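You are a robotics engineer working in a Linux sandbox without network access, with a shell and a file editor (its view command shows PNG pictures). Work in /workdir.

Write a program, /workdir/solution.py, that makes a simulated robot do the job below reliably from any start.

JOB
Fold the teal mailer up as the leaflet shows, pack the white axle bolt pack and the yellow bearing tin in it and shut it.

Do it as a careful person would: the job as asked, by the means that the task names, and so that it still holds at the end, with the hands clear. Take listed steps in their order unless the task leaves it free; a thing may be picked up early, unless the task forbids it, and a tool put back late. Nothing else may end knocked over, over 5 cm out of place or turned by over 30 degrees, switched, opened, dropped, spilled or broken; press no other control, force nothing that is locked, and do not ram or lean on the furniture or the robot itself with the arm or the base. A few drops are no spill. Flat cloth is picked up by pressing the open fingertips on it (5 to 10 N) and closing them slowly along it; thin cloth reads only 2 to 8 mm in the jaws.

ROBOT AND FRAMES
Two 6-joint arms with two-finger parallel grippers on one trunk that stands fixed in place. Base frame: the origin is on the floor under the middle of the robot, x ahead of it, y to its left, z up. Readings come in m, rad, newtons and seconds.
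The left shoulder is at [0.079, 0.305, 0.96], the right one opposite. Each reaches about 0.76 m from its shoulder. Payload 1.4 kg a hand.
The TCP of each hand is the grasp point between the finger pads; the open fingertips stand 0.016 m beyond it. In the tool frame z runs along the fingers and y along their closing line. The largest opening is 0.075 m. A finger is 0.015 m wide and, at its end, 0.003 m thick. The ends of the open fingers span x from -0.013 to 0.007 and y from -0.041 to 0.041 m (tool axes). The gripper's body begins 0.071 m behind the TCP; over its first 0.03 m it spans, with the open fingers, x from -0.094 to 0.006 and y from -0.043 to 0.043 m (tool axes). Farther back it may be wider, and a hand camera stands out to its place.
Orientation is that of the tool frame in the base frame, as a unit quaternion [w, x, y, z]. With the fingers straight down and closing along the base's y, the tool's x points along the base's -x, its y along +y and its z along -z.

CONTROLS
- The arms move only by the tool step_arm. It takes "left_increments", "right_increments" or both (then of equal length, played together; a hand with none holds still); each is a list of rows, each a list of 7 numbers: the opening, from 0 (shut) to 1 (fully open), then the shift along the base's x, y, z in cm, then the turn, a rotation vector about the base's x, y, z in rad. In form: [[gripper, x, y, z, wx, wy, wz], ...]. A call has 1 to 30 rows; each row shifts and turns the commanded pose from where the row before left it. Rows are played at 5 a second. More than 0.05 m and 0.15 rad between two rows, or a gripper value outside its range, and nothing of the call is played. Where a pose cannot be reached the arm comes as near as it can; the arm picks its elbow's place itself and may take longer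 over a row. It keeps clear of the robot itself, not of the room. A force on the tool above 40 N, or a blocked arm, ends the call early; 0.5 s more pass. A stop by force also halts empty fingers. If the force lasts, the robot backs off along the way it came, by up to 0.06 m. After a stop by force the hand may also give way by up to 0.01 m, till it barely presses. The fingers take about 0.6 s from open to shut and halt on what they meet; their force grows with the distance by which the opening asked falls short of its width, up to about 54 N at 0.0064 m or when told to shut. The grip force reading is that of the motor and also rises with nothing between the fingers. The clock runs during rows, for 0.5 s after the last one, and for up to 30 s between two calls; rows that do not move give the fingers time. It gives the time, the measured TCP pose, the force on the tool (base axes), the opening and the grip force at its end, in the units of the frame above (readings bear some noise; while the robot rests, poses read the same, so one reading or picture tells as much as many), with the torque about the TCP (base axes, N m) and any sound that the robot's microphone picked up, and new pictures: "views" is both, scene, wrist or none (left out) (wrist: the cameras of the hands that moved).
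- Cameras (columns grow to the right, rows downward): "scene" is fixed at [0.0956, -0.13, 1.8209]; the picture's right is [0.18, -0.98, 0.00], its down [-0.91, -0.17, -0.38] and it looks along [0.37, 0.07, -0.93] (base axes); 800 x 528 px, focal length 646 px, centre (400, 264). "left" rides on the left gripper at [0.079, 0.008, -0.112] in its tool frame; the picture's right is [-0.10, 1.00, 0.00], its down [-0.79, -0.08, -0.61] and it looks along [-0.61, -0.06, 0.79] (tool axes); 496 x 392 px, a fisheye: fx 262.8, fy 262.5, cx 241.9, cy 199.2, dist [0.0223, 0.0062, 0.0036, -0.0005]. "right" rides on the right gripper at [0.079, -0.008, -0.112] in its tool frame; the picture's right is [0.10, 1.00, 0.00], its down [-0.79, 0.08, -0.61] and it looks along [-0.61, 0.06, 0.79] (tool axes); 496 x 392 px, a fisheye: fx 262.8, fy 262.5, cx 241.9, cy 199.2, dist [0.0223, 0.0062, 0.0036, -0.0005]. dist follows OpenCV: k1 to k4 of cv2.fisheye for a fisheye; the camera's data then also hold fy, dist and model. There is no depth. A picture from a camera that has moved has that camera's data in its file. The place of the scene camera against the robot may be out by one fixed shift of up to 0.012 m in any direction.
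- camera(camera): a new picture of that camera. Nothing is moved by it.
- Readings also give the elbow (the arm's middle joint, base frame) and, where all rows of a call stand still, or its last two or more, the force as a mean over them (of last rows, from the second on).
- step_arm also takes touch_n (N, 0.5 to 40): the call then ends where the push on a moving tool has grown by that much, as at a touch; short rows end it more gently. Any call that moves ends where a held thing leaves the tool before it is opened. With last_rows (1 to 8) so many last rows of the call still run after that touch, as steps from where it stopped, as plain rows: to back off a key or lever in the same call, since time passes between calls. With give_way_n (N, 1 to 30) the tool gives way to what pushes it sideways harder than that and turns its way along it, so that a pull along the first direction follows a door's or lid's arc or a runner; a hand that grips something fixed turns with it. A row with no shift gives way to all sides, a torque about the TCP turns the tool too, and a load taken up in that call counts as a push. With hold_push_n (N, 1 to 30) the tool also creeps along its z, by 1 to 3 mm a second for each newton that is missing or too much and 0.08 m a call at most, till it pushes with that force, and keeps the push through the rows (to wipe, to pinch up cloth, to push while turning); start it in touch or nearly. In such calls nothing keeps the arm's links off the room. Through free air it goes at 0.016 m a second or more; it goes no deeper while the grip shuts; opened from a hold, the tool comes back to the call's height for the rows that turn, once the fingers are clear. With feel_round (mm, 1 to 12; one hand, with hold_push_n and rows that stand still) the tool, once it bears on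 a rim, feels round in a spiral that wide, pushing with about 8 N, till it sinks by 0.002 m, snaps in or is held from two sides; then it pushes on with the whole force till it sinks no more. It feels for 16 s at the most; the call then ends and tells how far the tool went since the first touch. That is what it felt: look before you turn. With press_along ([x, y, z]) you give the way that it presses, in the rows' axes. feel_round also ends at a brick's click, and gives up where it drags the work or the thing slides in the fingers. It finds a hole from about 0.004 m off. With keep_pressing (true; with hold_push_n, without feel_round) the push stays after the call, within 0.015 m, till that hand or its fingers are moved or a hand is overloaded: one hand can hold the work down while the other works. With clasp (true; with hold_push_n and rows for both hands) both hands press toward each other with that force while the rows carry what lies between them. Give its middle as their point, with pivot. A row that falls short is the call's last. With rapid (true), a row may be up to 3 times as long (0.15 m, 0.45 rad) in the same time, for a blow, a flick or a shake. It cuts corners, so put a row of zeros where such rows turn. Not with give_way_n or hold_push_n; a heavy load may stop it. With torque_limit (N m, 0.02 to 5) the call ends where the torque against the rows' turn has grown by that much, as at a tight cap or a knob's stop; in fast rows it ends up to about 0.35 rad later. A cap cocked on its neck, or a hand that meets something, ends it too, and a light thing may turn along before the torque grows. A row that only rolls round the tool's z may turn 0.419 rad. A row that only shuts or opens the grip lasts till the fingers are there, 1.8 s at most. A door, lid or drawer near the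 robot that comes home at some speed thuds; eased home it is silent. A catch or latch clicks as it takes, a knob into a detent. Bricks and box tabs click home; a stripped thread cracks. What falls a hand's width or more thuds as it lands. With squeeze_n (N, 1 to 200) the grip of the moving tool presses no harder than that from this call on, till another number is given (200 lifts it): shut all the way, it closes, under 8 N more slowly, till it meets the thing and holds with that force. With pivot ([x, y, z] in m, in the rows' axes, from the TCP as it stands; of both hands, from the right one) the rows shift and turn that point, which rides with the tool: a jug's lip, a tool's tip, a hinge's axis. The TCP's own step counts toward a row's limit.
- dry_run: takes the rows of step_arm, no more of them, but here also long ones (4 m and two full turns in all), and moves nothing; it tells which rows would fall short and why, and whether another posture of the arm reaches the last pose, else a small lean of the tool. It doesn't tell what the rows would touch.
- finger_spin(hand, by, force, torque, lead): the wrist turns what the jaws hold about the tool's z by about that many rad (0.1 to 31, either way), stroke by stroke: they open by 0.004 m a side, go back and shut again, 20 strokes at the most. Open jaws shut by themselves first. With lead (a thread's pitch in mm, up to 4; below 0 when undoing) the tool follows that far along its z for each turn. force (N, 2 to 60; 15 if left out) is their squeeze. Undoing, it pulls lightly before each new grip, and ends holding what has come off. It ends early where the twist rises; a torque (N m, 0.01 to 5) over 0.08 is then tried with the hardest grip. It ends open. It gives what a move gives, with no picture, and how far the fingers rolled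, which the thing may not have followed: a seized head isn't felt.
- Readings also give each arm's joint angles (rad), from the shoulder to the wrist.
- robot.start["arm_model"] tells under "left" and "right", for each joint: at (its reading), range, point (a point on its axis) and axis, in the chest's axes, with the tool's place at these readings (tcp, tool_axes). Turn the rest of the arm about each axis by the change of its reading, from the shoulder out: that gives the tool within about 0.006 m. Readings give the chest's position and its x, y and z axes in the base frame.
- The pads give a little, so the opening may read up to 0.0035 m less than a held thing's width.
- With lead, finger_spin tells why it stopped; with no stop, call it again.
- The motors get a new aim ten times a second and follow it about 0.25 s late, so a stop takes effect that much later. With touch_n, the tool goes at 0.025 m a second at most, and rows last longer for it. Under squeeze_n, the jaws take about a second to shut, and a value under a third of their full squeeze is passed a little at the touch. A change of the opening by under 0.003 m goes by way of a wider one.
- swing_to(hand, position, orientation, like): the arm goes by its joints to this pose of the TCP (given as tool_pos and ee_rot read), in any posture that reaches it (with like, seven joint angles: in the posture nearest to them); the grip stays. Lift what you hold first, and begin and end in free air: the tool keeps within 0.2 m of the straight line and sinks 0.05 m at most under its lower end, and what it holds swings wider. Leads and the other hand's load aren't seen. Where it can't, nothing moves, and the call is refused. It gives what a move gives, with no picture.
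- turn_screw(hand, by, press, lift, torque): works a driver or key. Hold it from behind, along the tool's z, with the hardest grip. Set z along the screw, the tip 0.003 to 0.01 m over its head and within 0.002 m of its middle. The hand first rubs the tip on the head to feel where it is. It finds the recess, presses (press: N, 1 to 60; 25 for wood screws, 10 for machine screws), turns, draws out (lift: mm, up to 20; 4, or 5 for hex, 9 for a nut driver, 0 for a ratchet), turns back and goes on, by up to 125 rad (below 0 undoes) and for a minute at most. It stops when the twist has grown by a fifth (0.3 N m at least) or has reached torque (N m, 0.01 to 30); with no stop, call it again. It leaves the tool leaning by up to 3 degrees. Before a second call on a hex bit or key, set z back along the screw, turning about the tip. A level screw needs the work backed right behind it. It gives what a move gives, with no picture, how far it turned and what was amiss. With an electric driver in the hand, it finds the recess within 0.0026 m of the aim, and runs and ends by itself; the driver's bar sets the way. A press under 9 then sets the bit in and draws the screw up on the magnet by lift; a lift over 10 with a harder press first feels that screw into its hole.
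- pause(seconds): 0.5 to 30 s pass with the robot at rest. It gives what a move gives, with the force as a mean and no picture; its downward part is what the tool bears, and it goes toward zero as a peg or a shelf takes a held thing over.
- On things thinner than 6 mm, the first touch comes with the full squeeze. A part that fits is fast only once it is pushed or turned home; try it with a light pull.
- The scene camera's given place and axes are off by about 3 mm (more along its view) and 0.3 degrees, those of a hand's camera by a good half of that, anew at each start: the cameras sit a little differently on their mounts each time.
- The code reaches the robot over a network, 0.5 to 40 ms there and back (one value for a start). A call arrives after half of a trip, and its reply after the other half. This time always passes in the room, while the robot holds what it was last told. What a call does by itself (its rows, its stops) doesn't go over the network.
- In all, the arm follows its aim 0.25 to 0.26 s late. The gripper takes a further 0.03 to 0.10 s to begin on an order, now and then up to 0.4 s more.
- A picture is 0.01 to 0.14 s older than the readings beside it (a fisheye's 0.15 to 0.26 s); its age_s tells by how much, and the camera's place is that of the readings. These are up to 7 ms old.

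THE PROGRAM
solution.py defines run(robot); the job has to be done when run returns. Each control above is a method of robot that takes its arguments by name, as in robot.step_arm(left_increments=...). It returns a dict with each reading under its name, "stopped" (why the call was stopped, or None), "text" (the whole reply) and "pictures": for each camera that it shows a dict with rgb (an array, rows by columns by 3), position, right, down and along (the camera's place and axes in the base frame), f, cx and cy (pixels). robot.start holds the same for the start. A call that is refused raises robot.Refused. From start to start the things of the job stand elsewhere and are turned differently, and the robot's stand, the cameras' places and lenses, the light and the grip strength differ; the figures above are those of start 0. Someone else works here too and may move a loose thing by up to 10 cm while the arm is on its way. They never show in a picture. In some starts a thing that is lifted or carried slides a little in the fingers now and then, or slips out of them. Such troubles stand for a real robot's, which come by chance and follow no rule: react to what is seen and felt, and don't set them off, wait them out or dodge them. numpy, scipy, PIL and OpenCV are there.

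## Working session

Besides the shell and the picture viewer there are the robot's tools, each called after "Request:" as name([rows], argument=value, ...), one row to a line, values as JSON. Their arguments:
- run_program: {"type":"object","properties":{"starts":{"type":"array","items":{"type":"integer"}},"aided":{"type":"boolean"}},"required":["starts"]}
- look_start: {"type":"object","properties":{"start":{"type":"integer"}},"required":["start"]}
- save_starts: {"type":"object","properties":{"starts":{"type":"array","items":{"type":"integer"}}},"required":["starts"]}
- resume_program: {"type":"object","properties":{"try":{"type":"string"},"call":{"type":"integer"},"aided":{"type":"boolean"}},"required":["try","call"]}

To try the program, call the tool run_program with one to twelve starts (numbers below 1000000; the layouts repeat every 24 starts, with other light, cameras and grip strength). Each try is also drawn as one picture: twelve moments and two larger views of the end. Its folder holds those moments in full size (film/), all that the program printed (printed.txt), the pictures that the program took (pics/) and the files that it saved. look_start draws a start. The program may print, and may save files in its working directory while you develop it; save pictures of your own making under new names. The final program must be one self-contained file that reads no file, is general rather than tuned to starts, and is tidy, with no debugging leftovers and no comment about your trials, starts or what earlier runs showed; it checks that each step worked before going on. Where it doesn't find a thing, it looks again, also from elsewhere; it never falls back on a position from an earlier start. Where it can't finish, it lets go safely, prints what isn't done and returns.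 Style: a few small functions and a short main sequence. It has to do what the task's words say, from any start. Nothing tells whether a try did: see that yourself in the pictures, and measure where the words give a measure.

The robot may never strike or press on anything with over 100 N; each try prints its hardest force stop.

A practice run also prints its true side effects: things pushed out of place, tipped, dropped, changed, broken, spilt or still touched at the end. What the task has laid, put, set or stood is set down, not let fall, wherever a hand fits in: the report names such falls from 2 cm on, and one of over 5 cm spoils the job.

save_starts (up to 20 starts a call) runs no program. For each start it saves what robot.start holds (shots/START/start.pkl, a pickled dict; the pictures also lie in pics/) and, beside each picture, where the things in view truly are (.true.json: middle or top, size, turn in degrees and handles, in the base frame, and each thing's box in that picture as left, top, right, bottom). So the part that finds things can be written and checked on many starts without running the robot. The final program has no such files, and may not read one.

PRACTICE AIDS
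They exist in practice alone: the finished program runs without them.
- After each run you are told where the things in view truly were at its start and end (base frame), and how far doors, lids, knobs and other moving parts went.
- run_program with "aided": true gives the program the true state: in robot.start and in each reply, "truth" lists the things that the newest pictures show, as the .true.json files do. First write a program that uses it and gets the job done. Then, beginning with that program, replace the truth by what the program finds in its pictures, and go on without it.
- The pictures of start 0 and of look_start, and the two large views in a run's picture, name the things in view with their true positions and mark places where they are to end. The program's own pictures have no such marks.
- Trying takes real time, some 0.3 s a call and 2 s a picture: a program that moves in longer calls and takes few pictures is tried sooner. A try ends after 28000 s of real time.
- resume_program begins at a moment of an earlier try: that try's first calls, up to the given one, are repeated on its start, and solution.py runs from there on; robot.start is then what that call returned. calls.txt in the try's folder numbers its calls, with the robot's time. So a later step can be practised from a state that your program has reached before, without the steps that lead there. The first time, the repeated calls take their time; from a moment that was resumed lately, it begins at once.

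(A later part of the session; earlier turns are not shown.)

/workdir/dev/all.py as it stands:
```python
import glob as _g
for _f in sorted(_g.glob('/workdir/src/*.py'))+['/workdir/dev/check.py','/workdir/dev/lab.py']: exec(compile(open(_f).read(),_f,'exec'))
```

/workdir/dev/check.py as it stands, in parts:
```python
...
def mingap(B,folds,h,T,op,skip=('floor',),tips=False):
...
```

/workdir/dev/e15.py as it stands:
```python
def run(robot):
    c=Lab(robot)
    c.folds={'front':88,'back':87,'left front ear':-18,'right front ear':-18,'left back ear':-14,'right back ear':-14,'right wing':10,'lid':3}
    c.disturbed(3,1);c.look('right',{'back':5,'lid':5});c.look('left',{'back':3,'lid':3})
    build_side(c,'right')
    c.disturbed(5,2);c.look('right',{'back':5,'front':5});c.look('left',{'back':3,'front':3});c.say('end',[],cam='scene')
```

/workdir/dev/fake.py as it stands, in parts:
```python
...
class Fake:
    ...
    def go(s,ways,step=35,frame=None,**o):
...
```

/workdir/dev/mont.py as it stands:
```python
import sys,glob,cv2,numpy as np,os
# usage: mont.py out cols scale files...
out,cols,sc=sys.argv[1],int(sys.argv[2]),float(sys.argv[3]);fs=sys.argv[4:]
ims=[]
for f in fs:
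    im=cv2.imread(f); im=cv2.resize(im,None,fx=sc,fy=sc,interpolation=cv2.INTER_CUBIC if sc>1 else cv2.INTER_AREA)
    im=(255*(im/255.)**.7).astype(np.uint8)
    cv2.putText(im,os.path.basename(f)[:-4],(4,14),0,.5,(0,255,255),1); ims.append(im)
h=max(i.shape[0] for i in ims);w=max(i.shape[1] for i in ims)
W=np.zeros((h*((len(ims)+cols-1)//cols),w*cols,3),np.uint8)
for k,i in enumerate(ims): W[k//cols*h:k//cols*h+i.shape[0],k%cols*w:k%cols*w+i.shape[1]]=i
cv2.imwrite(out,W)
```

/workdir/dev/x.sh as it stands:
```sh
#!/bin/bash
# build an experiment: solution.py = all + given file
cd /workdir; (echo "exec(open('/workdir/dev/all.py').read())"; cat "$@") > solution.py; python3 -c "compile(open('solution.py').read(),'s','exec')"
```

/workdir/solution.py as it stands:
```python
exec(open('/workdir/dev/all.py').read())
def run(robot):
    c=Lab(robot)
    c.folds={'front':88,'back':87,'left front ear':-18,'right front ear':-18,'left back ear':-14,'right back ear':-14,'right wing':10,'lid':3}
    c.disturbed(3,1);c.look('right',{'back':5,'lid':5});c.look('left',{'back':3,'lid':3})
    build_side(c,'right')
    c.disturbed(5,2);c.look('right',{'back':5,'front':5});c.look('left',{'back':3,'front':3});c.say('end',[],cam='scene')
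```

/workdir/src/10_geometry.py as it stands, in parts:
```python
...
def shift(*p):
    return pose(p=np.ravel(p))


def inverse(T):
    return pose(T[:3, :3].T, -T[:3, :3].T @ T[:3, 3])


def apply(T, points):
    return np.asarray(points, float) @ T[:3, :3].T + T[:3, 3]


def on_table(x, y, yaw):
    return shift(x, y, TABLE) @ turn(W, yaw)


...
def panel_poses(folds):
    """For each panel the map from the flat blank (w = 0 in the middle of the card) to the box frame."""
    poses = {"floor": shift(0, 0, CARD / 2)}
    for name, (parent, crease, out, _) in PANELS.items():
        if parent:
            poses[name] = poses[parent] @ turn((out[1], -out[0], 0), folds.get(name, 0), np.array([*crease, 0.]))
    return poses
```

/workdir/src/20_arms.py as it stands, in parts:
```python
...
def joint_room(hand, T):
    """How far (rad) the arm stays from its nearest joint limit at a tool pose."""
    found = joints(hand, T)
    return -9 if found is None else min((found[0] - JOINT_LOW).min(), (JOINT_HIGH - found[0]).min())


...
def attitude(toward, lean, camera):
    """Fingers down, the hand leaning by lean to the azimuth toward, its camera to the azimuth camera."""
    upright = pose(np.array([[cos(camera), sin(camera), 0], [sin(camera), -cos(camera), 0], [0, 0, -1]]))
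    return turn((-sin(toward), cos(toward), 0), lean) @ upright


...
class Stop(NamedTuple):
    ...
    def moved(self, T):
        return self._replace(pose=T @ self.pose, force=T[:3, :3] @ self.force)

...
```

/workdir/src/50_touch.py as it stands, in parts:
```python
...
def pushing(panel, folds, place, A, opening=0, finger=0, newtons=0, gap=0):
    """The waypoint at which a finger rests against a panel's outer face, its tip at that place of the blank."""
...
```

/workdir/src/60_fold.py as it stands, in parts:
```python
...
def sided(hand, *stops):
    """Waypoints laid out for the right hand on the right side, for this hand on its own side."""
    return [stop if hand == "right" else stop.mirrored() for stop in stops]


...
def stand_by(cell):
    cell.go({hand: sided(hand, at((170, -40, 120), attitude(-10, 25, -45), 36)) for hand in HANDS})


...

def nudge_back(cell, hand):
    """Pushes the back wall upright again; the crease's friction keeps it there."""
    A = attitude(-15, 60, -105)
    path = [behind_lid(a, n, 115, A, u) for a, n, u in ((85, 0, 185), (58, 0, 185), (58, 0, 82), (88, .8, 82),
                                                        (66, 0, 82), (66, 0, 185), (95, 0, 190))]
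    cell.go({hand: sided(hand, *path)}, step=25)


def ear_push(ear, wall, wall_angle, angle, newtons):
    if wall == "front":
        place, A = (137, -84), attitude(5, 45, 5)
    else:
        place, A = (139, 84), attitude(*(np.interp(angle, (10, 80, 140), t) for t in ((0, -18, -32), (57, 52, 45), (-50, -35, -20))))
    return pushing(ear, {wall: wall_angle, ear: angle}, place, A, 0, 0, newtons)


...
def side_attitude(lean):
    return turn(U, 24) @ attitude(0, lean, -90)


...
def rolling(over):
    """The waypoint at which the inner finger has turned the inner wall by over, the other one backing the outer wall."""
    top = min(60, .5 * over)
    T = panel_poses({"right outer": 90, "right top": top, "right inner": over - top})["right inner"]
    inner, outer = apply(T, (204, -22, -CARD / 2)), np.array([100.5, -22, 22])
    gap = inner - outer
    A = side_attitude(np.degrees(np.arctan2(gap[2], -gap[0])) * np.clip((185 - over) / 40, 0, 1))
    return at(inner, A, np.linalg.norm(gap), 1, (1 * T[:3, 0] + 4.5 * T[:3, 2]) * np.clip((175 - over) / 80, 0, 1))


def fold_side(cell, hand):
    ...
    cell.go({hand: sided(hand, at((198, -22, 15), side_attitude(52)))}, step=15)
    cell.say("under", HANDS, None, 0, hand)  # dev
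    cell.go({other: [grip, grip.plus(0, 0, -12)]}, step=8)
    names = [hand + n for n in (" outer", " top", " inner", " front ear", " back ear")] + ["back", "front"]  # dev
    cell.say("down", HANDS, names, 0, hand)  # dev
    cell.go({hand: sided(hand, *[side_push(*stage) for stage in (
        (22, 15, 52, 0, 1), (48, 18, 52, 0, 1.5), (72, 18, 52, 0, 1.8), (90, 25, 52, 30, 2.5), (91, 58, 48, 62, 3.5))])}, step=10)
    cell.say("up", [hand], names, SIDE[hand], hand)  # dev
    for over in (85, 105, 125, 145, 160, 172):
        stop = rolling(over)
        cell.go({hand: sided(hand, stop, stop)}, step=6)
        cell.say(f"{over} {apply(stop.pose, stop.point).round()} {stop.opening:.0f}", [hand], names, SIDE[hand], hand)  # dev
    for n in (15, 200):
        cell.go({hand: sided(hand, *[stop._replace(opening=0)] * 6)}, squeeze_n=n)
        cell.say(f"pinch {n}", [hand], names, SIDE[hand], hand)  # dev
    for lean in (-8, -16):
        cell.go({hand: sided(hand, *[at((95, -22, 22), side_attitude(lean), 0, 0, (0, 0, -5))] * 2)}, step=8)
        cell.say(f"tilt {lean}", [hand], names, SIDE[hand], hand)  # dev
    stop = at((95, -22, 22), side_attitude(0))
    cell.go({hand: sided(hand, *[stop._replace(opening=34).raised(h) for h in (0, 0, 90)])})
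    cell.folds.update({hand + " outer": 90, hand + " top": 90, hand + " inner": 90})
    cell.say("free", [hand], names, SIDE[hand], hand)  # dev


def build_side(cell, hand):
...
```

```bash
cd /workdir; tail -22 runs/038_start4/printed.txt | cut -c1-200; python3 dev/mont.py /tmp/m.png 3 0.8 runs/040_start4/pics/{196,202,206,210,213,215}_right.png
```

```text
#129 t192 back: box(-6,-3,-1) rfe=-18 front~86 lfe=-18 lbe=-14 rbe=-14 back~148 lid~4 rw=10
  look9 l 0.19 moved(0,0,0.0) front:86(85)
  look10 r 0.51 moved(-2,1,-0.6) front:88(88) back:148(87) right front ear:-16(-18) right back ear:-14(-14?)
#141 t220 held: r[59,-44,21] w0.0g40 F[0,-2,0] D[-0.1,-0.8,1.4] box(-2,-3,1) front=88 rfe=161
#143 t223 free: r[181,-28,70] w0.0g40 F[0,0,1] D[0.0,2.2,0.5] box(-2,-3,1) front=88 rfe=96
#147 t242 held: r[66,39,8] w0.0g40 F[-2,1,-7] D[-1.4,-0.1,-4.8] box(-3,-2,1) back=85 rbe=-14
#149 t245 free: r[178,18,23] w0.0g40 F[0,-3,3] D[1.7,0.1,2.4] box(-2,-2,1) back=70 rbe=-14
#151 t251 ears: l[-44,-63,29] w2.2g52 F[1,2,-18] D[2.7,1.8,-16.8] r[189,51,110] w0.0g40 F[0,-3,2] D[0.6,0.0,1.4] box(-2,-2,1) rfe=96 front=88 lfe=-18 lbe=-14 rbe=-14 back=89 lid~3 rw=72
#154 t255 under: l[-49,-60,39] w2.2g52 F[-2,-2,-1] D[-0.8,-1.5,0.4] r[200,-22,10] w0.0g40 F[-3,-2,0] D[-0.6,-0.8,4.2] box(-4,-2,-0,t7,z14) rfe=96 front=88 lfe=-19 lo=6 lbe=-13 rbe=-14 back=88 lid~2 rw
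#156 t258 down: l[-48,-63,29] w2.2g52 F[4,3,-17] D[3.9,1.8,-17.7] r[200,-22,10] w0.0g40 F[-1,-1,1] D[-0.3,-0.9,3.9] box(-6,-2,-0) ro=10 rt=6 ri=5 rfe=96 rbe=-14 back=88 front=88
#158 t263 up: r[57,-27,91] w62.4g1 F[0,2,-4] D[-0.6,1.4,-2.3] box(-6,-2,-0,t2,z2) ro=91 rt=42 ri=14 rfe=96 rbe=-24 back=67 front=90
#160 t264 85 [ 53. -22.  70.] 67: r[47,-27,67] w67.4g0 F[-1,1,-4] D[-0.5,0.3,-2.3] box(-6,-2,-0,t2,z2) ro=91 rt=76 ri=12 rfe=97 rbe=-23 back=66 front=90
#162 t266 105 [ 53. -22.  54.] 58: r[51,-26,47] w57.4g1 F[-1,-1,-3] D[-0.4,-0.3,-0.5] box(-6,-2,-0,t2,z2) ro=91 rt=100 ri=14 rfe=96 rbe=-21 back=65 front=90
#164 t268 125 [ 58. -22.  40.] 46: r[53,-24,35] w46.5g1 F[0,0,-2] D[0.5,-0.2,-0.9] box(-6,-2,-0,t2,z2) ro=91 rt=100 ri=30 rfe=96 rbe=-20 back=65 front=90
#166 t271 145 [ 67. -22.  29.] 34: r[62,-22,25] w34.3g1 F[-1,1,-3] D[0.2,0.2,-1.6] box(-6,-2,-0,t2,z2) ro=90 rt=100 ri=48 rfe=94 rbe=-20 back=64 front=90
#168 t272 160 [ 76. -22.  24.] 24: r[70,-21,23] w25.1g5 F[-2,1,-3] D[-0.6,1.1,-3.7] box(-6,-2,-0,t2,z2) ro=90 rt=99 ri=59 rfe=93 rbe=-20 back=64 front=90
#170 t274 172 [ 84. -22.  21.] 16: r[74,-21,23] w22.0g49 F[-5,0,-6] D[-1.8,1.0,-5.2] box(-6,-2,-0,t1,z2) ro=89 rt=96 ri=66 rfe=90 rbe=-19 back=64 front=90
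#172 t276 pinch 200: r[74,-21,23] w21.7g46 F[-3,1,-6] D[-1.9,1.0,-5.3] box(-6,-2,-0,t1,z2) ro=89 rt=94 ri=68 rfe=90 rbe=-19 back=64 front=90
#174 t277 free: r[73,-23,107] w33.6g0 F[-1,1,2] D[0.5,0.5,1.8] box(-6,-2,-0) ro=52 rt=58 ri=36 rfe=89 rbe=-14 back=69 front=88
  look11 r 0.89 moved(-4,2,0.3) back:70(70?) front:89(88?)
  look12 l 0.70 moved(-0,-0,0.4) back:69(70?) front:89(88?)
#180 t282 end: box(-2,-4,-0) rfe=89 front~88 lfe=-18 ro=52 rt=58 ri=36 lbe=-13 rbe=-13 back~70 lid~2 rw=72
```

View /tmp/m.png

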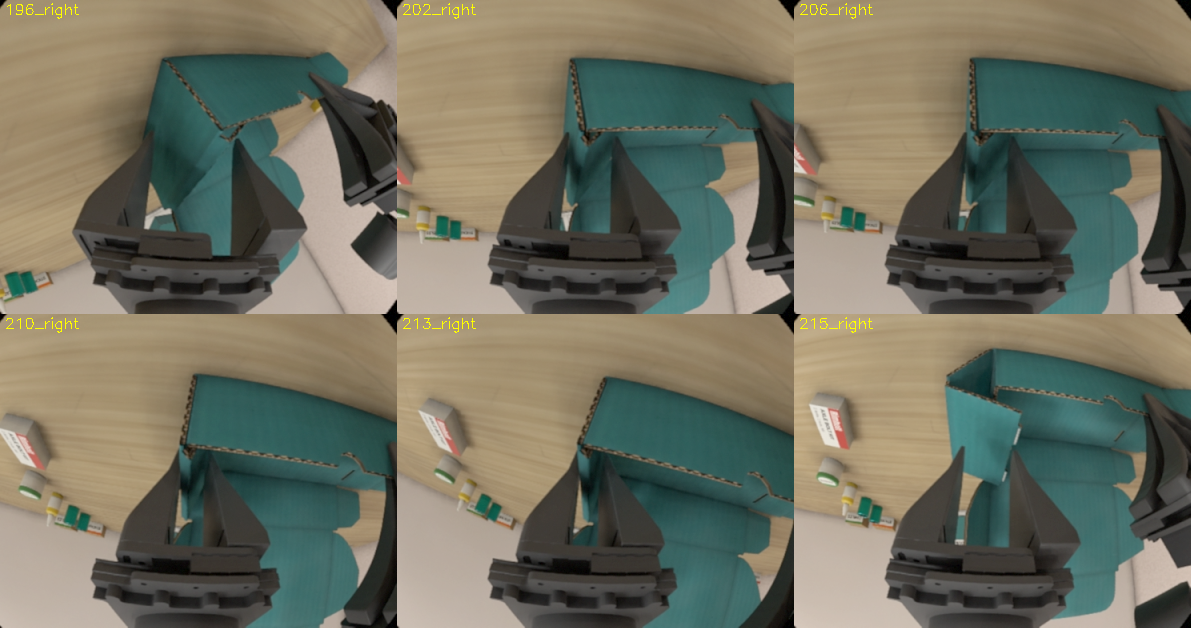

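```bash
cd /workdir; cat > /tmp/s1.py <<'E'
exec(open('/workdir/dev/all.py').read())
import itertools
B=on_table(400,0,-90)
res={}
for a in (-36,0,30,60,90,120,150):
    wall=88-max(0,a-100)/3.5
    f={'front':88,'back':wall,'right back ear':a,'right front ear':96,'right wing':10,'lid':3}
    R=[]
    for to,le,ca in itertools.product(range(-70,21,15),range(35,71,10),range(-120,91,15)):
        st=pushing('right back ear',f,(139,84),attitude(to,le,ca)); T=B@st.pose
        room=joint_room('right',T)
        if room<.15: continue
        g=mingap(B,f,'right',T,0,skip=('floor','right back ear','left wing','left outer','left top','left inner','left front ear','left back ear','tuck'))
        PP=panel_poses(f);tip=apply(inverse(PP['right back ear']),apply(st.pose,st.point))
        R.append((round(min(g[0],30),0),g[1],to,le,ca,round(room,2),tip.round()[:2].tolist()))
    R.sort(key=lambda r:-r[0]-r[5]);res[a]=R
    print(a,len(R));[print('  ',r) for r in R[:9]]
pickle.dump(res,open('/tmp/s1.pkl','wb'))
E
time python3 /tmp/s1.py
```

```text
-36 289
   (30, 'right wing', -10, 35, -90, np.float64(0.92), [152.0, 101.0])
   (30, 'table', -10, 45, -105, np.float64(0.79), [152.0, 98.0])
   (np.float64(30.0), 'right wing', -10, 45, -90, np.float64(0.79), [152.0, 94.0])
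   (30, 'table', 5, 45, -75, np.float64(0.62), [152.0, 91.0])
   (30, 'table', 5, 45, -90, np.float64(0.61), [151.0, 93.0])
   (30, 'table', 5, 35, -90, np.float64(0.59), [152.0, 99.0])
   (30, 'table', 20, 45, -15, np.float64(0.22), [151.0, 99.0])
   (30, 'right wing', 20, 35, -60, np.float64(0.19), [144.0, 105.0])
   (np.float64(29.0), 'right wing', 5, 35, -75, np.float64(0.6), [152.0, 96.0])
0 289
   (np.float64(30.0), 'table', 5, 35, -120, np.float64(0.74), [152.0, 97.0])
   (np.float64(30.0), 'right wing', 5, 45, -90, np.float64(0.72), [141.0, 82.0])
   (np.float64(30.0), 'table', 20, 35, -105, np.float64(0.39), [141.0, 84.0])
   (30, 'right outer', 20, 45, -45, np.float64(0.3), [141.0, 84.0])
   (30, 'right outer', 20, 45, -60, np.float64(0.27), [140.0, 85.0])
   (30, 'right outer', 20, 45, -75, np.float64(0.25), [139.0, 86.0])
   (np.float64(29.0), 'right wing', -10, 35, -120, np.float64(0.95), [151.0, 96.0])
   (np.float64(29.0), 'right wing', 5, 45, -60, np.float64(0.73), [151.0, 101.0])
   (np.float64(29.0), 'right wing', 5, 45, -75, np.float64(0.72), [150.0, 102.0])
30 295
   (np.float64(28.0), 'right wing', -25, 45, -120, np.float64(0.87), [141.0, 82.0])
   (np.float64(27.0), 'right wing', -40, 45, -120, np.float64(0.83), [149.0, 104.0])
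   (np.float64(27.0), 'right wing', -10, 45, -105, np.float64(0.78), [139.0, 86.0])
   (np.float64(27.0), 'right top', 5, 55, -75, np.float64(0.58), [142.0, 85.0])
   (np.float64(27.0), 'right top', 20, 55, -60, np.float64(0.25), [143.0, 85.0])
   (np.float64(27.0), 'table', 20, 55, -75, np.float64(0.23), [142.0, 87.0])
   (np.float64(26.0), 'right wing', -25, 45, -105, np.float64(0.88), [150.0, 102.0])
   (np.float64(26.0), 'right wing', -10, 45, -120, np.float64(0.77), [142.0, 83.0])
   (np.float64(26.0), 'right outer', -40, 55, -105, np.float64(0.74), [152.0, 98.0])
60 303
   (np.float64(30.0), 'right outer', -40, 45, 15, np.float64(0.57), [151.0, 97.0])
   (np.float64(29.0), 'right wing', -25, 45, 45, np.float64(0.16), [149.0, 101.0])
   (np.float64(27.0), 'right outer', -25, 55, -105, np.float64(0.74), [142.0, 85.0])
   (np.float64(27.0), 'right wing', -40, 45, -120, np.float64(0.73), [140.0, 85.0])
   (np.float64(27.0), 'right outer', -40, 55, -120, np.float64(0.63), [140.0, 85.0])
   (np.float64(27.0), 'right outer', -10, 55, -90, np.float64(0.62), [143.0, 85.0])
   (np.float64(27.0), 'right wing', -25, 45, 30, np.float64(0.44), [145.0, 104.0])
   (np.float64(27.0), 'right outer', -25, 55, 45, np.float64(0.21), [151.0, 101.0])
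   (np.float64(26.0), 'right wing', -25, 45, -120, np.float64(0.89), [140.0, 86.0])
90 311
   (np.float64(24.0), 'right front ear', -25, 55, -120, np.float64(0.77), [143.0, 87.0])
   (np.float64(19.0), 'right front ear', -40, 55, -120, np.float64(0.6), [143.0, 85.0])
   (np.float64(18.0), 'right front ear', -40, 55, -105, np.float64(0.61), [144.0, 84.0])
   (np.float64(17.0), 'right wing', -25, 55, -105, np.float64(0.78), [144.0, 85.0])
   (np.float64(16.0), 'right inner', -25, 65, -90, np.float64(0.66), [145.0, 84.0])
   (np.float64(16.0), 'right inner', -40, 65, -105, np.float64(0.37), [144.0, 84.0])
   (np.float64(16.0), 'right front ear', -10, 55, 45, np.float64(0.19), [140.0, 88.0])
   (np.float64(15.0), 'lid', -70, 35, -30, np.float64(0.79), [147.0, 105.0])
   (np.float64(15.0), 'right front ear', -55, 55, -120, np.float64(0.48), [143.0, 84.0])
120 322
   (np.float64(14.0), 'right front ear', -25, 45, -15, np.float64(0.82), [137.0, 88.0])
   (np.float64(14.0), 'right front ear', -25, 35, 15, np.float64(0.81), [140.0, 87.0])
   (np.float64(14.0), 'right front ear', -25, 45, 0, np.float64(0.78), [139.0, 88.0])
   (np.float64(13.0), 'right wing', -25, 35, 0, np.float64(0.93), [144.0, 105.0])
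   (np.float64(13.0), 'right front ear', -25, 55, -15, np.float64(0.69), [137.0, 88.0])
   (np.float64(13.0), 'right front ear', -25, 35, 30, np.float64(0.56), [141.0, 87.0])
   (np.float64(13.0), 'right wing', -10, 65, -105, np.float64(0.49), [136.0, 87.0])
   (np.float64(12.0), 'right front ear', -40, 35, 0, np.float64(0.84), [147.0, 105.0])
   (np.float64(12.0), 'right front ear', -25, 45, 15, np.float64(0.73), [140.0, 88.0])
150 329
   (np.float64(26.0), 'front', -70, 35, -30, np.float64(1.04), [139.0, 88.0])
   (np.float64(25.0), 'right front ear', -40, 35, -15, np.float64(1.01), [140.0, 88.0])
   (np.float64(24.0), 'right wing', -25, 35, 30, np.float64(0.58), [133.0, 85.0])
   (np.float64(23.0), 'front', -70, 35, -15, np.float64(1.02), [140.0, 87.0])
   (np.float64(23.0), 'lid', -55, 35, -30, np.float64(1.01), [139.0, 88.0])
   (np.float64(23.0), 'right front ear', -55, 35, -15, np.float64(0.98), [140.0, 88.0])
   (np.float64(23.0), 'right front ear', -55, 45, -45, np.float64(0.83), [138.0, 88.0])
   (np.float64(22.0), 'right front ear', -40, 35, 15, np.float64(0.86), [142.0, 87.0])
   (np.float64(20.0), 'right front ear', -40, 35, 0, np.float64(0.97), [141.0, 87.0])
real	0m49.682s
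user	0m49.036s
sys	0m0.239s
```

```bash
cd /workdir; cat > /tmp/s2.py <<'E'
import pickle,numpy as np
res=pickle.load(open('/tmp/s1.pkl','rb'))
for dc in (0,15,30,45):
    best={(r[2],r[3],r[4]):(min(r[0],20)*1.0,0,[(r[2:5],int(r[0]))]) for r in res[-36] if r[5]>.3}
    for a in (0,30,60,90,120,150):
        nb={}
        for r in res[a]:
            if r[5]<.3: continue
            k=r[2:5];c=[(min(v[0],r[0]),v[1]+min(r[0],20)-.05*np.abs(np.subtract(k,q)).sum(),v[2]+[(k,int(r[0]))]) for q,v in best.items() if abs(q[0]-k[0])<=15 and abs(q[1]-k[1])<=10 and abs(q[2]-k[2])<=dc]
            if c: nb[k]=max(c,key=lambda v:v[:2])
        best=nb
    for v in sorted(best.values(),key=lambda v:v[:2])[::-1][:3]: print(dc,v[0],v[2])
E
python3 /tmp/s2.py
```

```text
0 12.0 [((-25, 55, -120), 24), ((-25, 55, -120), 25), ((-25, 55, -120), 26), ((-25, 55, -120), 26), ((-25, 55, -120), 24), ((-25, 65, -120), 12), ((-40, 65, -120), 13)]
0 10.0 [((-25, 55, -105), 27), ((-25, 55, -105), 26), ((-25, 55, -105), 26), ((-25, 55, -105), 27), ((-25, 55, -105), 17), ((-25, 65, -105), 12), ((-40, 65, -105), 10)]
0 9.0 [((5, 55, 0), 9), ((-10, 55, 0), 9), ((-25, 55, 0), 10), ((-40, 45, 0), 24), ((-25, 45, 0), 13), ((-25, 45, 0), 14), ((-40, 35, 0), 20)]
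15 13.0 [((-10, 55, -60), 26), ((-10, 55, -60), 26), ((-25, 55, -60), 15), ((-40, 55, -45), 13), ((-40, 55, -30), 13), ((-25, 45, -15), 14), ((-40, 35, -15), 25)]
15 13.0 [((-10, 55, -60), 26), ((-10, 55, -60), 26), ((-25, 55, -60), 15), ((-40, 55, -45), 13), ((-40, 55, -30), 13), ((-25, 45, -15), 14), ((-40, 45, -30), 20)]
15 13.0 [((-10, 55, -60), 26), ((-10, 55, -60), 26), ((-25, 55, -60), 15), ((-40, 55, -45), 13), ((-40, 55, -30), 13), ((-25, 45, -15), 14), ((-40, 35, 0), 20)]
30 13.0 [((-10, 55, -75), 27), ((-25, 55, -75), 26), ((-25, 55, -75), 25), ((-40, 55, -45), 13), ((-40, 45, -15), 13), ((-25, 45, -15), 14), ((-40, 35, -15), 25)]
30 13.0 [((-10, 55, -75), 27), ((-25, 55, -75), 26), ((-25, 55, -75), 25), ((-40, 55, -45), 13), ((-40, 45, -15), 13), ((-25, 45, -15), 14), ((-40, 45, -30), 20)]
30 13.0 [((-10, 55, -75), 27), ((-25, 55, -75), 26), ((-25, 55, -75), 25), ((-40, 55, -45), 13), ((-40, 45, -15), 13), ((-25, 45, -15), 14), ((-40, 35, 0), 20)]
45 13.0 [((-10, 55, -75), 27), ((-25, 55, -75), 26), ((-25, 55, -75), 25), ((-40, 55, -75), 17), ((-40, 55, -30), 13), ((-25, 45, -15), 14), ((-40, 35, -15), 25)]
45 13.0 [((-10, 55, -75), 27), ((-25, 55, -75), 26), ((-25, 55, -75), 25), ((-40, 55, -75), 17), ((-40, 55, -30), 13), ((-25, 45, -15), 14), ((-40, 45, -30), 20)]
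45 13.0 [((-10, 55, -75), 27), ((-25, 55, -75), 26), ((-25, 55, -75), 25), ((-40, 55, -75), 17), ((-40, 55, -30), 13), ((-25, 45, -15), 14), ((-40, 35, 0), 20)]
```

```bash
cd /workdir; for r in 034 035 036; do echo $r; grep -E "^#" runs/${r}_start4/printed.txt | cut -c1-175 | tail -13; done
```

```text
034
#152 t218 push70: r[85,104,122] w0.0g40 F[0,4,1] D[-1.3,-0.5,0.0] box(-3,-2,-0) back=79 lid=1 right back ear=94 right front ear=101 front=88
#155 t222 rel: r[82,147,100] w0.0g40 F[0,2,-1] D[-1.6,3.1,-2.1] box(-3,-2,-0) back=74 lid=1 right back ear=94 right front ear=101 front=88
#157 t224 push80: r[84,82,126] w0.0g40 F[0,-7,2] D[-1.4,0.2,-0.1] box(-3,-2,-0) back=87 lid=1 right back ear=94 right front ear=101 front=88
#160 t228 rel: r[83,146,99] w0.0g41 F[0,3,-1] D[-2.4,4.6,-2.8] box(-2,-2,-0) back=74 lid=1 right back ear=94 right front ear=101 front=88
#162 t230 push92: r[85,57,128] w0.0g40 F[-1,-4,2] D[-0.5,-1.8,0.6] box(-2,-3,-0,t4,z5) back=92 lid=2 right back ear=94 right front ear=101 front=92
#165 t235 rel: r[82,147,99] w0.0g40 F[0,4,0] D[-1.6,3.4,-2.2] box(-2,-2,-0) back=74 lid=1 right back ear=94 right front ear=101 front=88
#167 t237 end: r[190,65,128] w0.0g40 F[-1,-5,1] D[1.6,-2.8,1.6] box(-2,-2,-0) back=74 lid~1 right back ear=94 right front ear=101 front=88
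035
#156 t226 down: l[-48,-63,28] w2.4g52 F[4,4,-17] D[5.3,2.3,-18.4] r[203,-12,15] w0.0g40 F[-2,-2,1] D[-3.7,1.4,-1.8] box(-4,-2,-0) ro=10 rt=6 ri=6 rfe=101 rbe=94 back=73 front=
#158 t228 25 15 [193. -12.  48.]: r[198,-13,45] w0.0g40 F[-2,-1,3] D[-3.4,1.5,0.0] box(-4,-2,-0) ro=18 rt=10 ri=9 rfe=101 rbe=94 back=73 front=88
#160 t229 50 20 [157. -12.  88.]: r[158,-12,88] w0.0g40 F[-2,-2,1] D[-3.1,0.9,-0.0] box(-4,-2,-0) ro=49 rt=8 ri=8 rfe=101 rbe=94 back=73 front=88
#162 t231 72 22 [118. -12. 104.]: r[120,-14,103] w0.0g40 F[-2,-1,1] D[-3.7,1.0,-1.0] box(-4,-2,-0) ro=72 rt=8 ri=7 rfe=101 rbe=94 back=73 front=88
#164 t232 90 30 [ 79. -12. 102.]: r[81,-16,107] w30.0g0 F[-3,1,-4] D[-7.0,4.7,-6.7] box(-4,-2,-0) ro=91 rt=11 ri=9 rfe=101 rbe=94 back=73 front=88
#166 t234 92 60 [ 59. -12.  88.]: r[60,-16,93] w62.3g1 F[-1,-1,-2] D[-5.0,3.5,-7.9] box(-4,-2,-0) ro=91 rt=38 ri=13 rfe=101 rbe=95 back=73 front=88
#168 t235 92 90 [ 52. -12.  67.]: r[53,-15,66] w62.4g1 F[-1,4,-4] D[-2.3,2.7,-7.0] box(-4,-2,-0) ro=91 rt=50 ri=40 rfe=101 rbe=98 back=73 front=88
#170 t236 110 [ 55. -12.  53.] 51: r[55,-14,55] w50.3g0 F[-1,-1,-4] D[-3.0,3.3,-8.4] box(-4,-2,-0) ro=91 rt=38 ri=73 rfe=101 rbe=95 back=73 front=88
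#172 t238 130 [ 61. -12.  40.] 41: r[59,-12,52] w40.9g4 F[1,-2,-1] D[0.0,0.0,0.0] box(-4,-2,1) ro=90 rt=30 ri=89 rfe=101 rbe=92 back=73 front=88
#174 t240 150 [ 71. -12.  30.] 30: r[66,-11,48] w31.5g15 F[-5,4,-12] D[-5.0,4.5,-14.5] box(-5,-2,1) ro=90 rt=23 ri=105 rfe=101 rbe=91 back=74 front=88
#176 t241 170 [ 83. -12.  23.] 17: r[69,-11,46] w27.4g46 F[-5,4,-12] D[-3.4,2.9,-12.2] box(-5,-2,1) ro=90 rt=24 ri=111 rfe=99 rbe=89 back=75 front=88
#178 t242 180 [ 90. -12.  22.] 0: r[70,-10,45] w26.8g42 F[-4,4,-14] D[-3.0,4.2,-14.1] box(-5,-2,1) ro=90 rt=26 ri=111 rfe=98 rbe=89 back=75 front=88
#180 t244 free: r[79,-14,105] w33.5g0 F[1,1,1] D[-0.8,0.8,1.1] box(-1,-3,-0,t1,z1) ro=51 rt=26 ri=61 rfe=98 rbe=89 back=74 front=88
036
#154 t224 under: l[-51,-61,39] w2.4g52 F[-1,-1,-2] D[1.8,0.9,-2.9] r[204,-12,15] w0.0g40 F[-3,-2,0] D[-4.9,2.3,-2.4] box(-5,-2,-0,t6,z14) rfe=101 front=88 lt=3 lo=2 rbe=94 bac
#156 t226 down: l[-48,-63,28] w2.4g52 F[5,3,-15] D[5.1,2.1,-18.0] r[204,-12,14] w0.0g40 F[-2,0,2] D[-3.9,2.0,-2.2] box(-5,-2,-0) ro=10 rt=6 ri=6 rfe=101 rbe=94 back=73 front=8
#158 t231 up: r[61,-15,95] w62.4g1 F[0,3,-4] D[-4.6,3.7,-7.6] box(-4,-2,-0) ro=91 rt=36 ri=13 rfe=101 rbe=95 back=73 front=88
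#160 t233 85 [ 53. -12.  70.] 67: r[50,-16,75] w67.2g1 F[-2,0,-4] D[-6.0,4.1,-9.8] box(-4,-2,-0) ro=91 rt=56 ri=22 rfe=101 rbe=100 back=73 front=88
#162 t236 105 [ 53. -12.  54.] 58: r[50,-15,55] w60.0g0 F[0,-3,-1] D[-3.0,2.2,-6.9] box(-4,-2,-0) ro=90 rt=42 ri=66 rfe=101 rbe=94 back=73 front=88
#164 t237 125 [ 58. -12.  40.] 46: r[55,-13,46] w46.7g2 F[-2,0,-5] D[-3.8,3.1,-9.6] box(-4,-2,-0) ro=91 rt=32 ri=90 rfe=101 rbe=94 back=74 front=88
#166 t240 145 [ 67. -12.  29.] 34: r[60,-13,42] w38.9g10 F[-3,4,-9] D[-3.6,4.0,-12.8] box(-4,-2,-0) ro=90 rt=27 ri=102 rfe=101 rbe=91 back=74 front=88
#168 t242 160 [ 76. -12.  24.] 24: r[63,-12,40] w35.7g10 F[-2,4,-9] D[-2.7,4.5,-14.1] box(-4,-2,1) ro=89 rt=28 ri=106 rfe=99 rbe=89 back=75 front=88
#170 t243 172 [ 84. -12.  21.] 16: r[63,-11,39] w35.1g7 F[-2,3,-10] D[-2.8,5.1,-14.9] box(-4,-2,1) ro=89 rt=30 ri=107 rfe=98 rbe=89 back=76 front=88
#172 t244 pinch 12: r[65,-10,38] w34.1g8 F[0,2,-9] D[-2.0,4.4,-13.8] box(-4,-2,1) ro=89 rt=31 ri=108 rfe=97 rbe=89 back=76 front=88
#174 t247 pinch 25: r[71,-10,37] w27.9g22 F[-2,3,-10] D[-2.0,4.7,-14.0] box(-4,-2,1) ro=89 rt=33 ri=112 rfe=95 rbe=89 back=78 front=88
#176 t249 pinch 200: r[81,-10,37] w17.9g40 F[-1,1,-10] D[-2.7,4.7,-14.5] box(-4,-2,1) ro=90 rt=43 ri=117 rfe=92 rbe=90 back=79 front=88
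#178 t251 free: r[78,-14,111] w33.7g0 F[0,0,1] D[-1.5,1.5,-1.4] box(-4,-2,1) ro=51 rt=27 ri=68 rfe=91 rbe=88 back=74 front=88
```

```bash
cd /workdir; python3 - <<'E'
s=open('src/60_fold.py').read()
a=s.index('def nudge_back');b=s.index('def ear_push')
s=s[:a]+'''def nudge_back(cell, hand):
    """Drags the back wall upright again by its ear's upper edge; the crease's friction keeps it there."""
    A = attitude(-40, 60, -120)
    path = [at((84, v, w), A, force=force) for v, w, force in (
        (30, 85, (0, 0, 0)), (52, 72, (0, 0, 0)), (52, 60, (0, 0, -3)), (30, 53, (0, -1.5, -3.5)), (30, 75, (0, 0, 0)))]
    cell.go({hand: sided(hand, path[0].moved(shift(70, 0, 0)), *path[:2])})
    cell.go({hand: sided(hand, *path[2:])}, step=8)
    cell.go({hand: sided(hand, path[-1].moved(shift(110, -20, 10)))})


'''+s[b:]
s=s.replace("""(0, -18, -32), (57, 52, 45), (-50, -35, -20))))""","""(-25, -25, -38), (55, 56, 65), (-120, -120, -120))))""").replace("(10, 80, 140), t)","(10, 90, 130), t)")
s=s.replace("top = min(60, .5 * over)","top = min(90, .7 * over)")
s=s.replace("* np.clip((185 - over) / 40, 0, 1))\n","* np.clip((185 - over) / 40, 0, 1) - np.clip(over - 150, 0, 10))\n")
s=s.replace("(1 * T[:3, 0] + 4.5 * T[:3, 2])","(2.5 * T[:3, 0] + 4 * T[:3, 2])")
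s=s.replace("for over in (85, 105, 125, 145, 160, 172):","for over in (85, 105, 125, 145, 160):")
s=s.replace("""    for n in (15, 200):
        cell.go({hand: sided(hand, *[stop._replace(opening=0)] * 6)}, squeeze_n=n)""","""    for n in (15, 200):
        cell.go({hand: sided(hand, *[at((93, -22, 22), side_attitude(-8))] * 6)}, squeeze_n=n)""")
s=s.replace("for lean in (-8, -16):","for lean in (4, -10):")
open('src/60_fold.py','w').write(s)
E
cat > dev/t.py <<'E'
exec(open('/workdir/dev/all.py').read());exec(open('/workdir/dev/fake.py').read())
c=Fake(400,20,-107,quiet=True,folds={'front':88,'back':88,'left front ear':-18,'right front ear':-18,'left back ear':-14,'right back ear':-14,'right wing':10})
stand_by(c)
build_side(c,'right')
E
python3 dev/t.py
```

```text
slide_to:78 (3) [l front -1 @0f-1] [l left front ear 5 @0f-2]
fold_ear:162 (8) [r right front ear 0 @2f-2]
fold_ear:162 (25) [r right back ear 0 @2f-2]
fold_ear:163 (35) [r right front ear 6 @8f-3] [r right back ear -0 @0f-2]
fold_ear:167 (39) [r right front ear 4 @0f-3]
nudge_back:142 (42) [r right wing -1 @2f-2]
nudge_back:143 (45) [r right wing -1 @0f+1]
fold_side:200 (48) [l front -1 @0f-2]
fold_side:212 (58) [r right wing 4 @1body] [r right inner -1 @0f+1]
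fold_side:212 (60) [r right wing 8 @0f-4] [r right inner -0 @0f+2]
fold_side:212 (62) [r right inner -1 @0f+2]
fold_side:212 (64) [r right top 8 @0f-2] [r right inner -1 @0f+3]
fold_side:212 (66) [r right front ear -1 @0f-2] [r right outer -1 @0f-1] [r right top -1 @0f-2] [r right inner -1 @0f+4] [hands 29 @1]
fold_side:215 (72) [r right outer -1 @0f-1] [r right top -1 @0f-3] [r right inner -1 @0f-3]
fold_side:215 (78) [r right outer -1 @0f-1] [r right top -1 @0f-3] [r right inner -1 @0f-3]
fold_side:218 (80) [r right top -1 @0f+2] [r right inner -1 @0f+2]
fold_side:218 (82) [r right top -1 @0f-3] [r right inner -1 @0f-3]
fold_side:221 (85) [r right inner -1 @2f+1]
```

```bash
cd /workdir; cat > /tmp/s3.py <<'E'
exec(open('/workdir/dev/all.py').read())
import itertools
B=on_table(400,0,-90);R=[]
for to,le,ca in itertools.product(range(-70,-19,10),range(40,66,10),range(-160,31,20)):
    gs=[];room=9
    for wall,p in ((80,(84,46,72)),(80,(84,46,60)),(90,(84,26,53)),(90,(84,26,72))):
        f={'front':88,'back':wall,'right back ear':88,'right front ear':96,'right wing':12,'lid':3}
        T=B@at(p,attitude(to,le,ca)).pose;room=min(room,joint_room('right',T))
        if room<.3: break
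        gs.append(mingap(B,f,'right',T,0,skip=('floor','right back ear','left wing','left outer','left top','left inner','left front ear','left back ear','tuck','right outer','right top','right inner'),tips=True))
    else: R.append((round(min(gs)[0]),min(gs)[1],to,le,ca,round(room,2)))
for r in sorted(R)[::-1][:14]: print(r)
E
python3 /tmp/s3.py
```

```text
(21, 'right wing', -70, 40, 0, np.float64(0.78))
(21, 'lid', -70, 40, -20, np.float64(0.81))
(21, 'back', -60, 40, 0, np.float64(0.74))
(20, 'right wing', -60, 40, 20, np.float64(0.69))
(20, 'right wing', -70, 40, 20, np.float64(0.73))
(20, 'right front ear', -40, 60, -20, np.float64(0.51))
(20, 'right front ear', -50, 50, -20, np.float64(0.61))
(20, 'right front ear', -60, 50, -160, np.float64(0.4))
(20, 'back', -30, 60, 0, np.float64(0.54))
(20, 'back', -40, 60, 0, np.float64(0.47))
(20, 'back', -40, 50, 0, np.float64(0.6))
(20, 'back', -50, 50, 0, np.float64(0.57))
(19, 'right wing', -50, 50, -160, np.float64(0.4))
(19, 'right front ear', -70, 50, -60, np.float64(0.65))
```

```bash
cd /workdir; python3 - <<'E'
s=open('src/60_fold.py').read()
s=s.replace("A = attitude(-40, 60, -120)","A = attitude(-55, 54, -140)")
s=s.replace("(30, 85, (0, 0, 0)), (52, 72, (0, 0, 0)), (52, 60, (0, 0, -3)), (30, 53, (0, -1.5, -3.5)), (30, 75, (0, 0, 0)))]","(20, 80, (0, 0, 0)), (50, 68, (0, 0, 0)), (50, 54, (0, 0, -3)), (30, 47, (0, -1.5, -3.5)), (22, 68, (0, 0, 0)))]")
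s=s.replace("path = [at((84, v, w)","path = [at((87, v, w)")
open('src/60_fold.py','w').write(s)
E
python3 dev/t.py | grep nudge;  dev/x.sh dev/e15.py
```

```text
nudge_back:142 (42) [r right wing 4 @2f+2]
nudge_back:143 (45) [r right wing 6 @0f+1]
```

Request:
resume_program(try="038_start4", call=129, aided=true)

```text
start 4: the program ran to its end; ended at 291 s after 59 calls; force stops 0; side effects: none; picture: runs/041_start4/film.png
truly, at the start (base frame, m): teal mailer middle [0.408, -0.007, 0.741], turned -87.0 degrees; white axle bolt pack middle [0.44, -0.298, 0.751], turned -17.0 degrees; teal mailer inside top [0.412, -0.006, 0.743], turned -87.0 degrees; yellow bearing tin middle [0.468, 0.393, 0.75], turned 156.0 degrees; teal mailer right front ear middle [0.325, -0.133, 0.741], turned to -0.0 degrees (shut 90.0, open 0.0); teal mailer left inner wall middle [0.398, 0.186, 0.741], turned to 0.0 degrees (shut 90.0, open 0.0); teal mailer front wall middle [0.318, -0.011, 0.741], turned to 0.0 degrees (shut 90.0, open 0.0); teal mailer left wall top middle [0.4, 0.154, 0.741], turned to 0.0 degrees (shut 90.0, open 0.0); teal mailer left front ear middle [0.313, 0.111, 0.741], turned to -0.0 degrees (shut 90.0, open 0.0); teal mailer left outer wall middle [0.402, 0.121, 0.741], turned to 0.0 degrees (shut 90.0, open 0.0); teal mailer right outer wall middle [0.415, -0.134, 0.741], turned to 0.0 degrees (shut 90.0, open 0.0); teal mailer right wall top middle [0.417, -0.167, 0.741], turned to 0.0 degrees (shut 90.0, open 0.0); teal mailer right inner wall middle [0.418, -0.199, 0.741], turned to 0.0 degrees (shut 90.0, open 0.0); teal mailer left back ear middle [0.492, 0.12, 0.741], turned to 0.0 degrees (shut 90.0, open 0.0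); teal mailer right back ear middle [0.504, -0.124, 0.741], turned to 0.0 degrees (shut 90.0, open 0.0); teal mailer back wall middle [0.499, -0.002, 0.741], turned to -0.0 degrees (shut 90.0, open 0.0)
truly, at the end (base frame, m): teal mailer middle [0.399, 0.011, 0.741], turned -90.0 degrees; white axle bolt pack middle [0.44, -0.298, 0.751], turned -17.0 degrees; teal mailer inside top [0.403, 0.011, 0.743], turned -90.0 degrees; yellow bearing tin middle [0.468, 0.393, 0.75], turned 156.0 degrees; teal mailer right wall top middle [0.4, -0.084, 0.801], turned to 82.0 degrees (shut 90.0, open 0.0); teal mailer left front ear middle [0.328, 0.132, 0.77], turned to -17.6 degrees (shut 90.0, open 0.0); teal mailer left lid wing middle [0.467, 0.121, 0.862], turned to 0.9 degrees (shut 90.0, open 0.0); teal mailer right lid wing middle [0.465, -0.097, 0.862], turned to 10.2 degrees (shut 90.0, open 0.0); teal mailer right outer wall middle [0.4, -0.087, 0.771], turned to 89.6 degrees (shut 90.0, open 0.0); teal mailer left wall top middle [0.398, 0.172, 0.742], turned to 0.5 degrees (shut 90.0, open 0.0); teal mailer left inner wall middle [0.398, 0.205, 0.743], turned to 0.4 degrees (shut 90.0, open 0.0); teal mailer right inner wall middle [0.4, -0.08, 0.772], turned to 97.2 degrees (shut 90.0, open 0.0); teal mailer left outer wall middle [0.398, 0.139, 0.742], turned to 0.7 degrees (shut 90.0, open 0.0); teal mailer left back ear middle [0.468, 0.133, 0.769], turned to -14.1 degrees (shut 90.0, open 0.0); teal mailer front wall middle [0.337, 0.011, 0.771], turned to 89.0 degrees (shut 90.0, open 0.0); teal mailer lid middle [0.468, 0.012, 0.86], turned to 0.6 degrees (shut 90.0, open 0.0)
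truly, parts that move: teal mailer right front ear turns from 90 (shut) to 0 (open) degrees: -0 at the start, -17.7 to 161.6 on the way, 89.5 at the end; teal mailer left inner wall turns from 90 (shut) to 0 (open) degrees: 0 at the start, 0 to 0.4 on the way, 0.4 at the end; teal mailer front wall turns from 90 (shut) to 0 (open) degrees: 0 at the start, 0 to 89.2 on the way, 89 at the end; teal mailer left wall top turns from 90 (shut) to 0 (open) degrees: 0 at the start, -0.3 to 0.5 on the way, 0.5 at the end; teal mailer left front ear turns from 90 (shut) to 0 (open) degrees: -0 at the start, -17.7 to -0 on the way, -17.6 at the end; teal mailer left outer wall turns from 90 (shut) to 0 (open) degrees: 0 at the start, 0 to 2.7 on the way, 0.7 at the end; teal mailer right outer wall turns from 90 (shut) to 0 (open) degrees: 0 at the start, 0 to 90.5 on the way, 89.6 at the end; teal mailer right wall top turns from 90 (shut) to 0 (open) degrees: 0 at the start, 0 to 99.1 on the way, 82 at the end
) front=88 rfe=96
#151 t244 held: r[58,47,30] w0.1g40 F[-1,2,0] D[-0.7,1.2,0.3] box(-2,-2,-0) back=70 rbe=151
#153 t247 free: r[180,19,71] w0.1g40 F[-1,-2,1] D[1.4,1.2,0.9] box(-2,-2,-0) back=71 rbe=90
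#157 t254 ears: l[-46,-63,31] w2.2g52 F[2,1,-18] D[4.7,2.3,-19.3] r[195,2,75] w0.1g40 F[1,-2,2] D[2.9,-2.2,4.2] box(-2,-2,-0) rfe=96 front=88 lfe=-18 lbe=-14 rbe=90 back=89 rw=10
#160 t259 under: l[-58,-64,42] w2.2g52 F[1,0,1] D[1.1,-1.3,1.5] r[204,-22,9] w0.1g40 F[-2,-2,2] D[-3.1,0.9,1.6] box(-12,-5,1,t4,z9) rfe=96 front=86 lfe=-18 lo=2 lbe=-14 rbe=90 back=87 rw~10
#162 t261 down: l[-55,-66,30] w2.2g52 F[8,2,-19] D[7.8,3.1,-22.6] r[204,-22,9] w0.1g40 F[-3,-1,1] D[-2.7,0.7,1.8] box(-11,-5,1) ro=7 rt=4 ri=4 rfe=96 rbe=90 back=86 front=89
#164 t266 up: r[58,-28,92] w62.1g1 F[-2,1,-4] D[-2.5,3.1,-4.4] box(-11,-5,1) ro=90 rt=38 ri=12 rfe=96 rbe=90 back=86 front=89
#166 t268 85 [ 53. -22.  69.] 67: r[47,-28,69] w67.4g0 F[-1,2,-2] D[-0.8,1.4,-3.0] box(-11,-5,1) ro=90 rt=73 ri=12 rfe=96 rbe=90 back=86 front=89
#168 t270 105 [ 53. -22.  54.] 58: r[51,-26,48] w57.4g0 F[0,0,-1] D[-0.3,0.0,-0.7] box(-11,-5,1) ro=90 rt=99 ri=15 rfe=96 rbe=90 back=86 front=89
#170 t272 125 [ 58. -22.  39.] 46: r[54,-24,37] w46.6g1 F[0,0,-2] D[0.3,0.4,-1.5] box(-11,-5,1) ro=90 rt=99 ri=31 rfe=95 rbe=90 back=86 front=89
#172 t273 145 [ 67. -22.  29.] 34: r[61,-22,31] w33.5g0 F[0,4,-4] D[0.6,1.9,-3.1] box(-10,-5,1) ro=90 rt=99 ri=45 rfe=94 rbe=90 back=86 front=89
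#174 t276 160 [ 76. -22.  24.] 24: r[68,-20,26] w25.6g8 F[0,0,-3] D[0.5,0.9,-2.2] box(-10,-5,1) ro=90 rt=98 ri=61 rfe=92 rbe=90 back=86 front=89
#176 t278 pinch 15: r[70,-20,26] w24.8g13 F[-1,0,-3] D[0.5,1.7,-3.1] box(-10,-5,1) ro=90 rt=96 ri=64 rfe=93 rbe=92 back=86 front=89
#178 t280 pinch 200: r[83,-20,27] w10.9g46 F[-5,2,-4] D[-1.2,2.1,-4.5] box(-10,-5,1) ro=90 rt=76 ri=105 rfe=90 rbe=90 back=86 front=89
#180 t282 tilt 4: r[84,-20,27] w9.5g38 F[5,-1,-10] D[3.1,1.1,-6.3] box(-10,-5,1) ro=90 rt=70 ri=111 rfe=90 rbe=90 back=86 front=89
  | heard: click, click
#182 t283 tilt -10: r[84,-21,25] w10.9g47 F[-8,5,-10] D[-2.9,4.0,-11.8] box(-10,-5,1) ro=90 rt=82 ri=98 rfe=90 rbe=90 back=86 front=89
#184 t285 free: r[78,-23,105] w33.8g0 F[-2,2,1] D[0.6,-0.1,2.9] box(-10,-4,1) ro=90 rt=82 ri=97 rfe=90 rbe=90 back=86 front=89
  look5 r 0.89 moved(-7,-0,0.1) back:88(86?) front:89(89?)
  look6 l 0.68 moved(-0,-0,0.3) back:88(86?) front:89(89?)
#190 t290 end: box(-2,-4,-1) rfe~90 front=89 lfe=-18 ro=90 rt=82 ri=97 lbe=-14 rbe~90 back~86 rw=10
```

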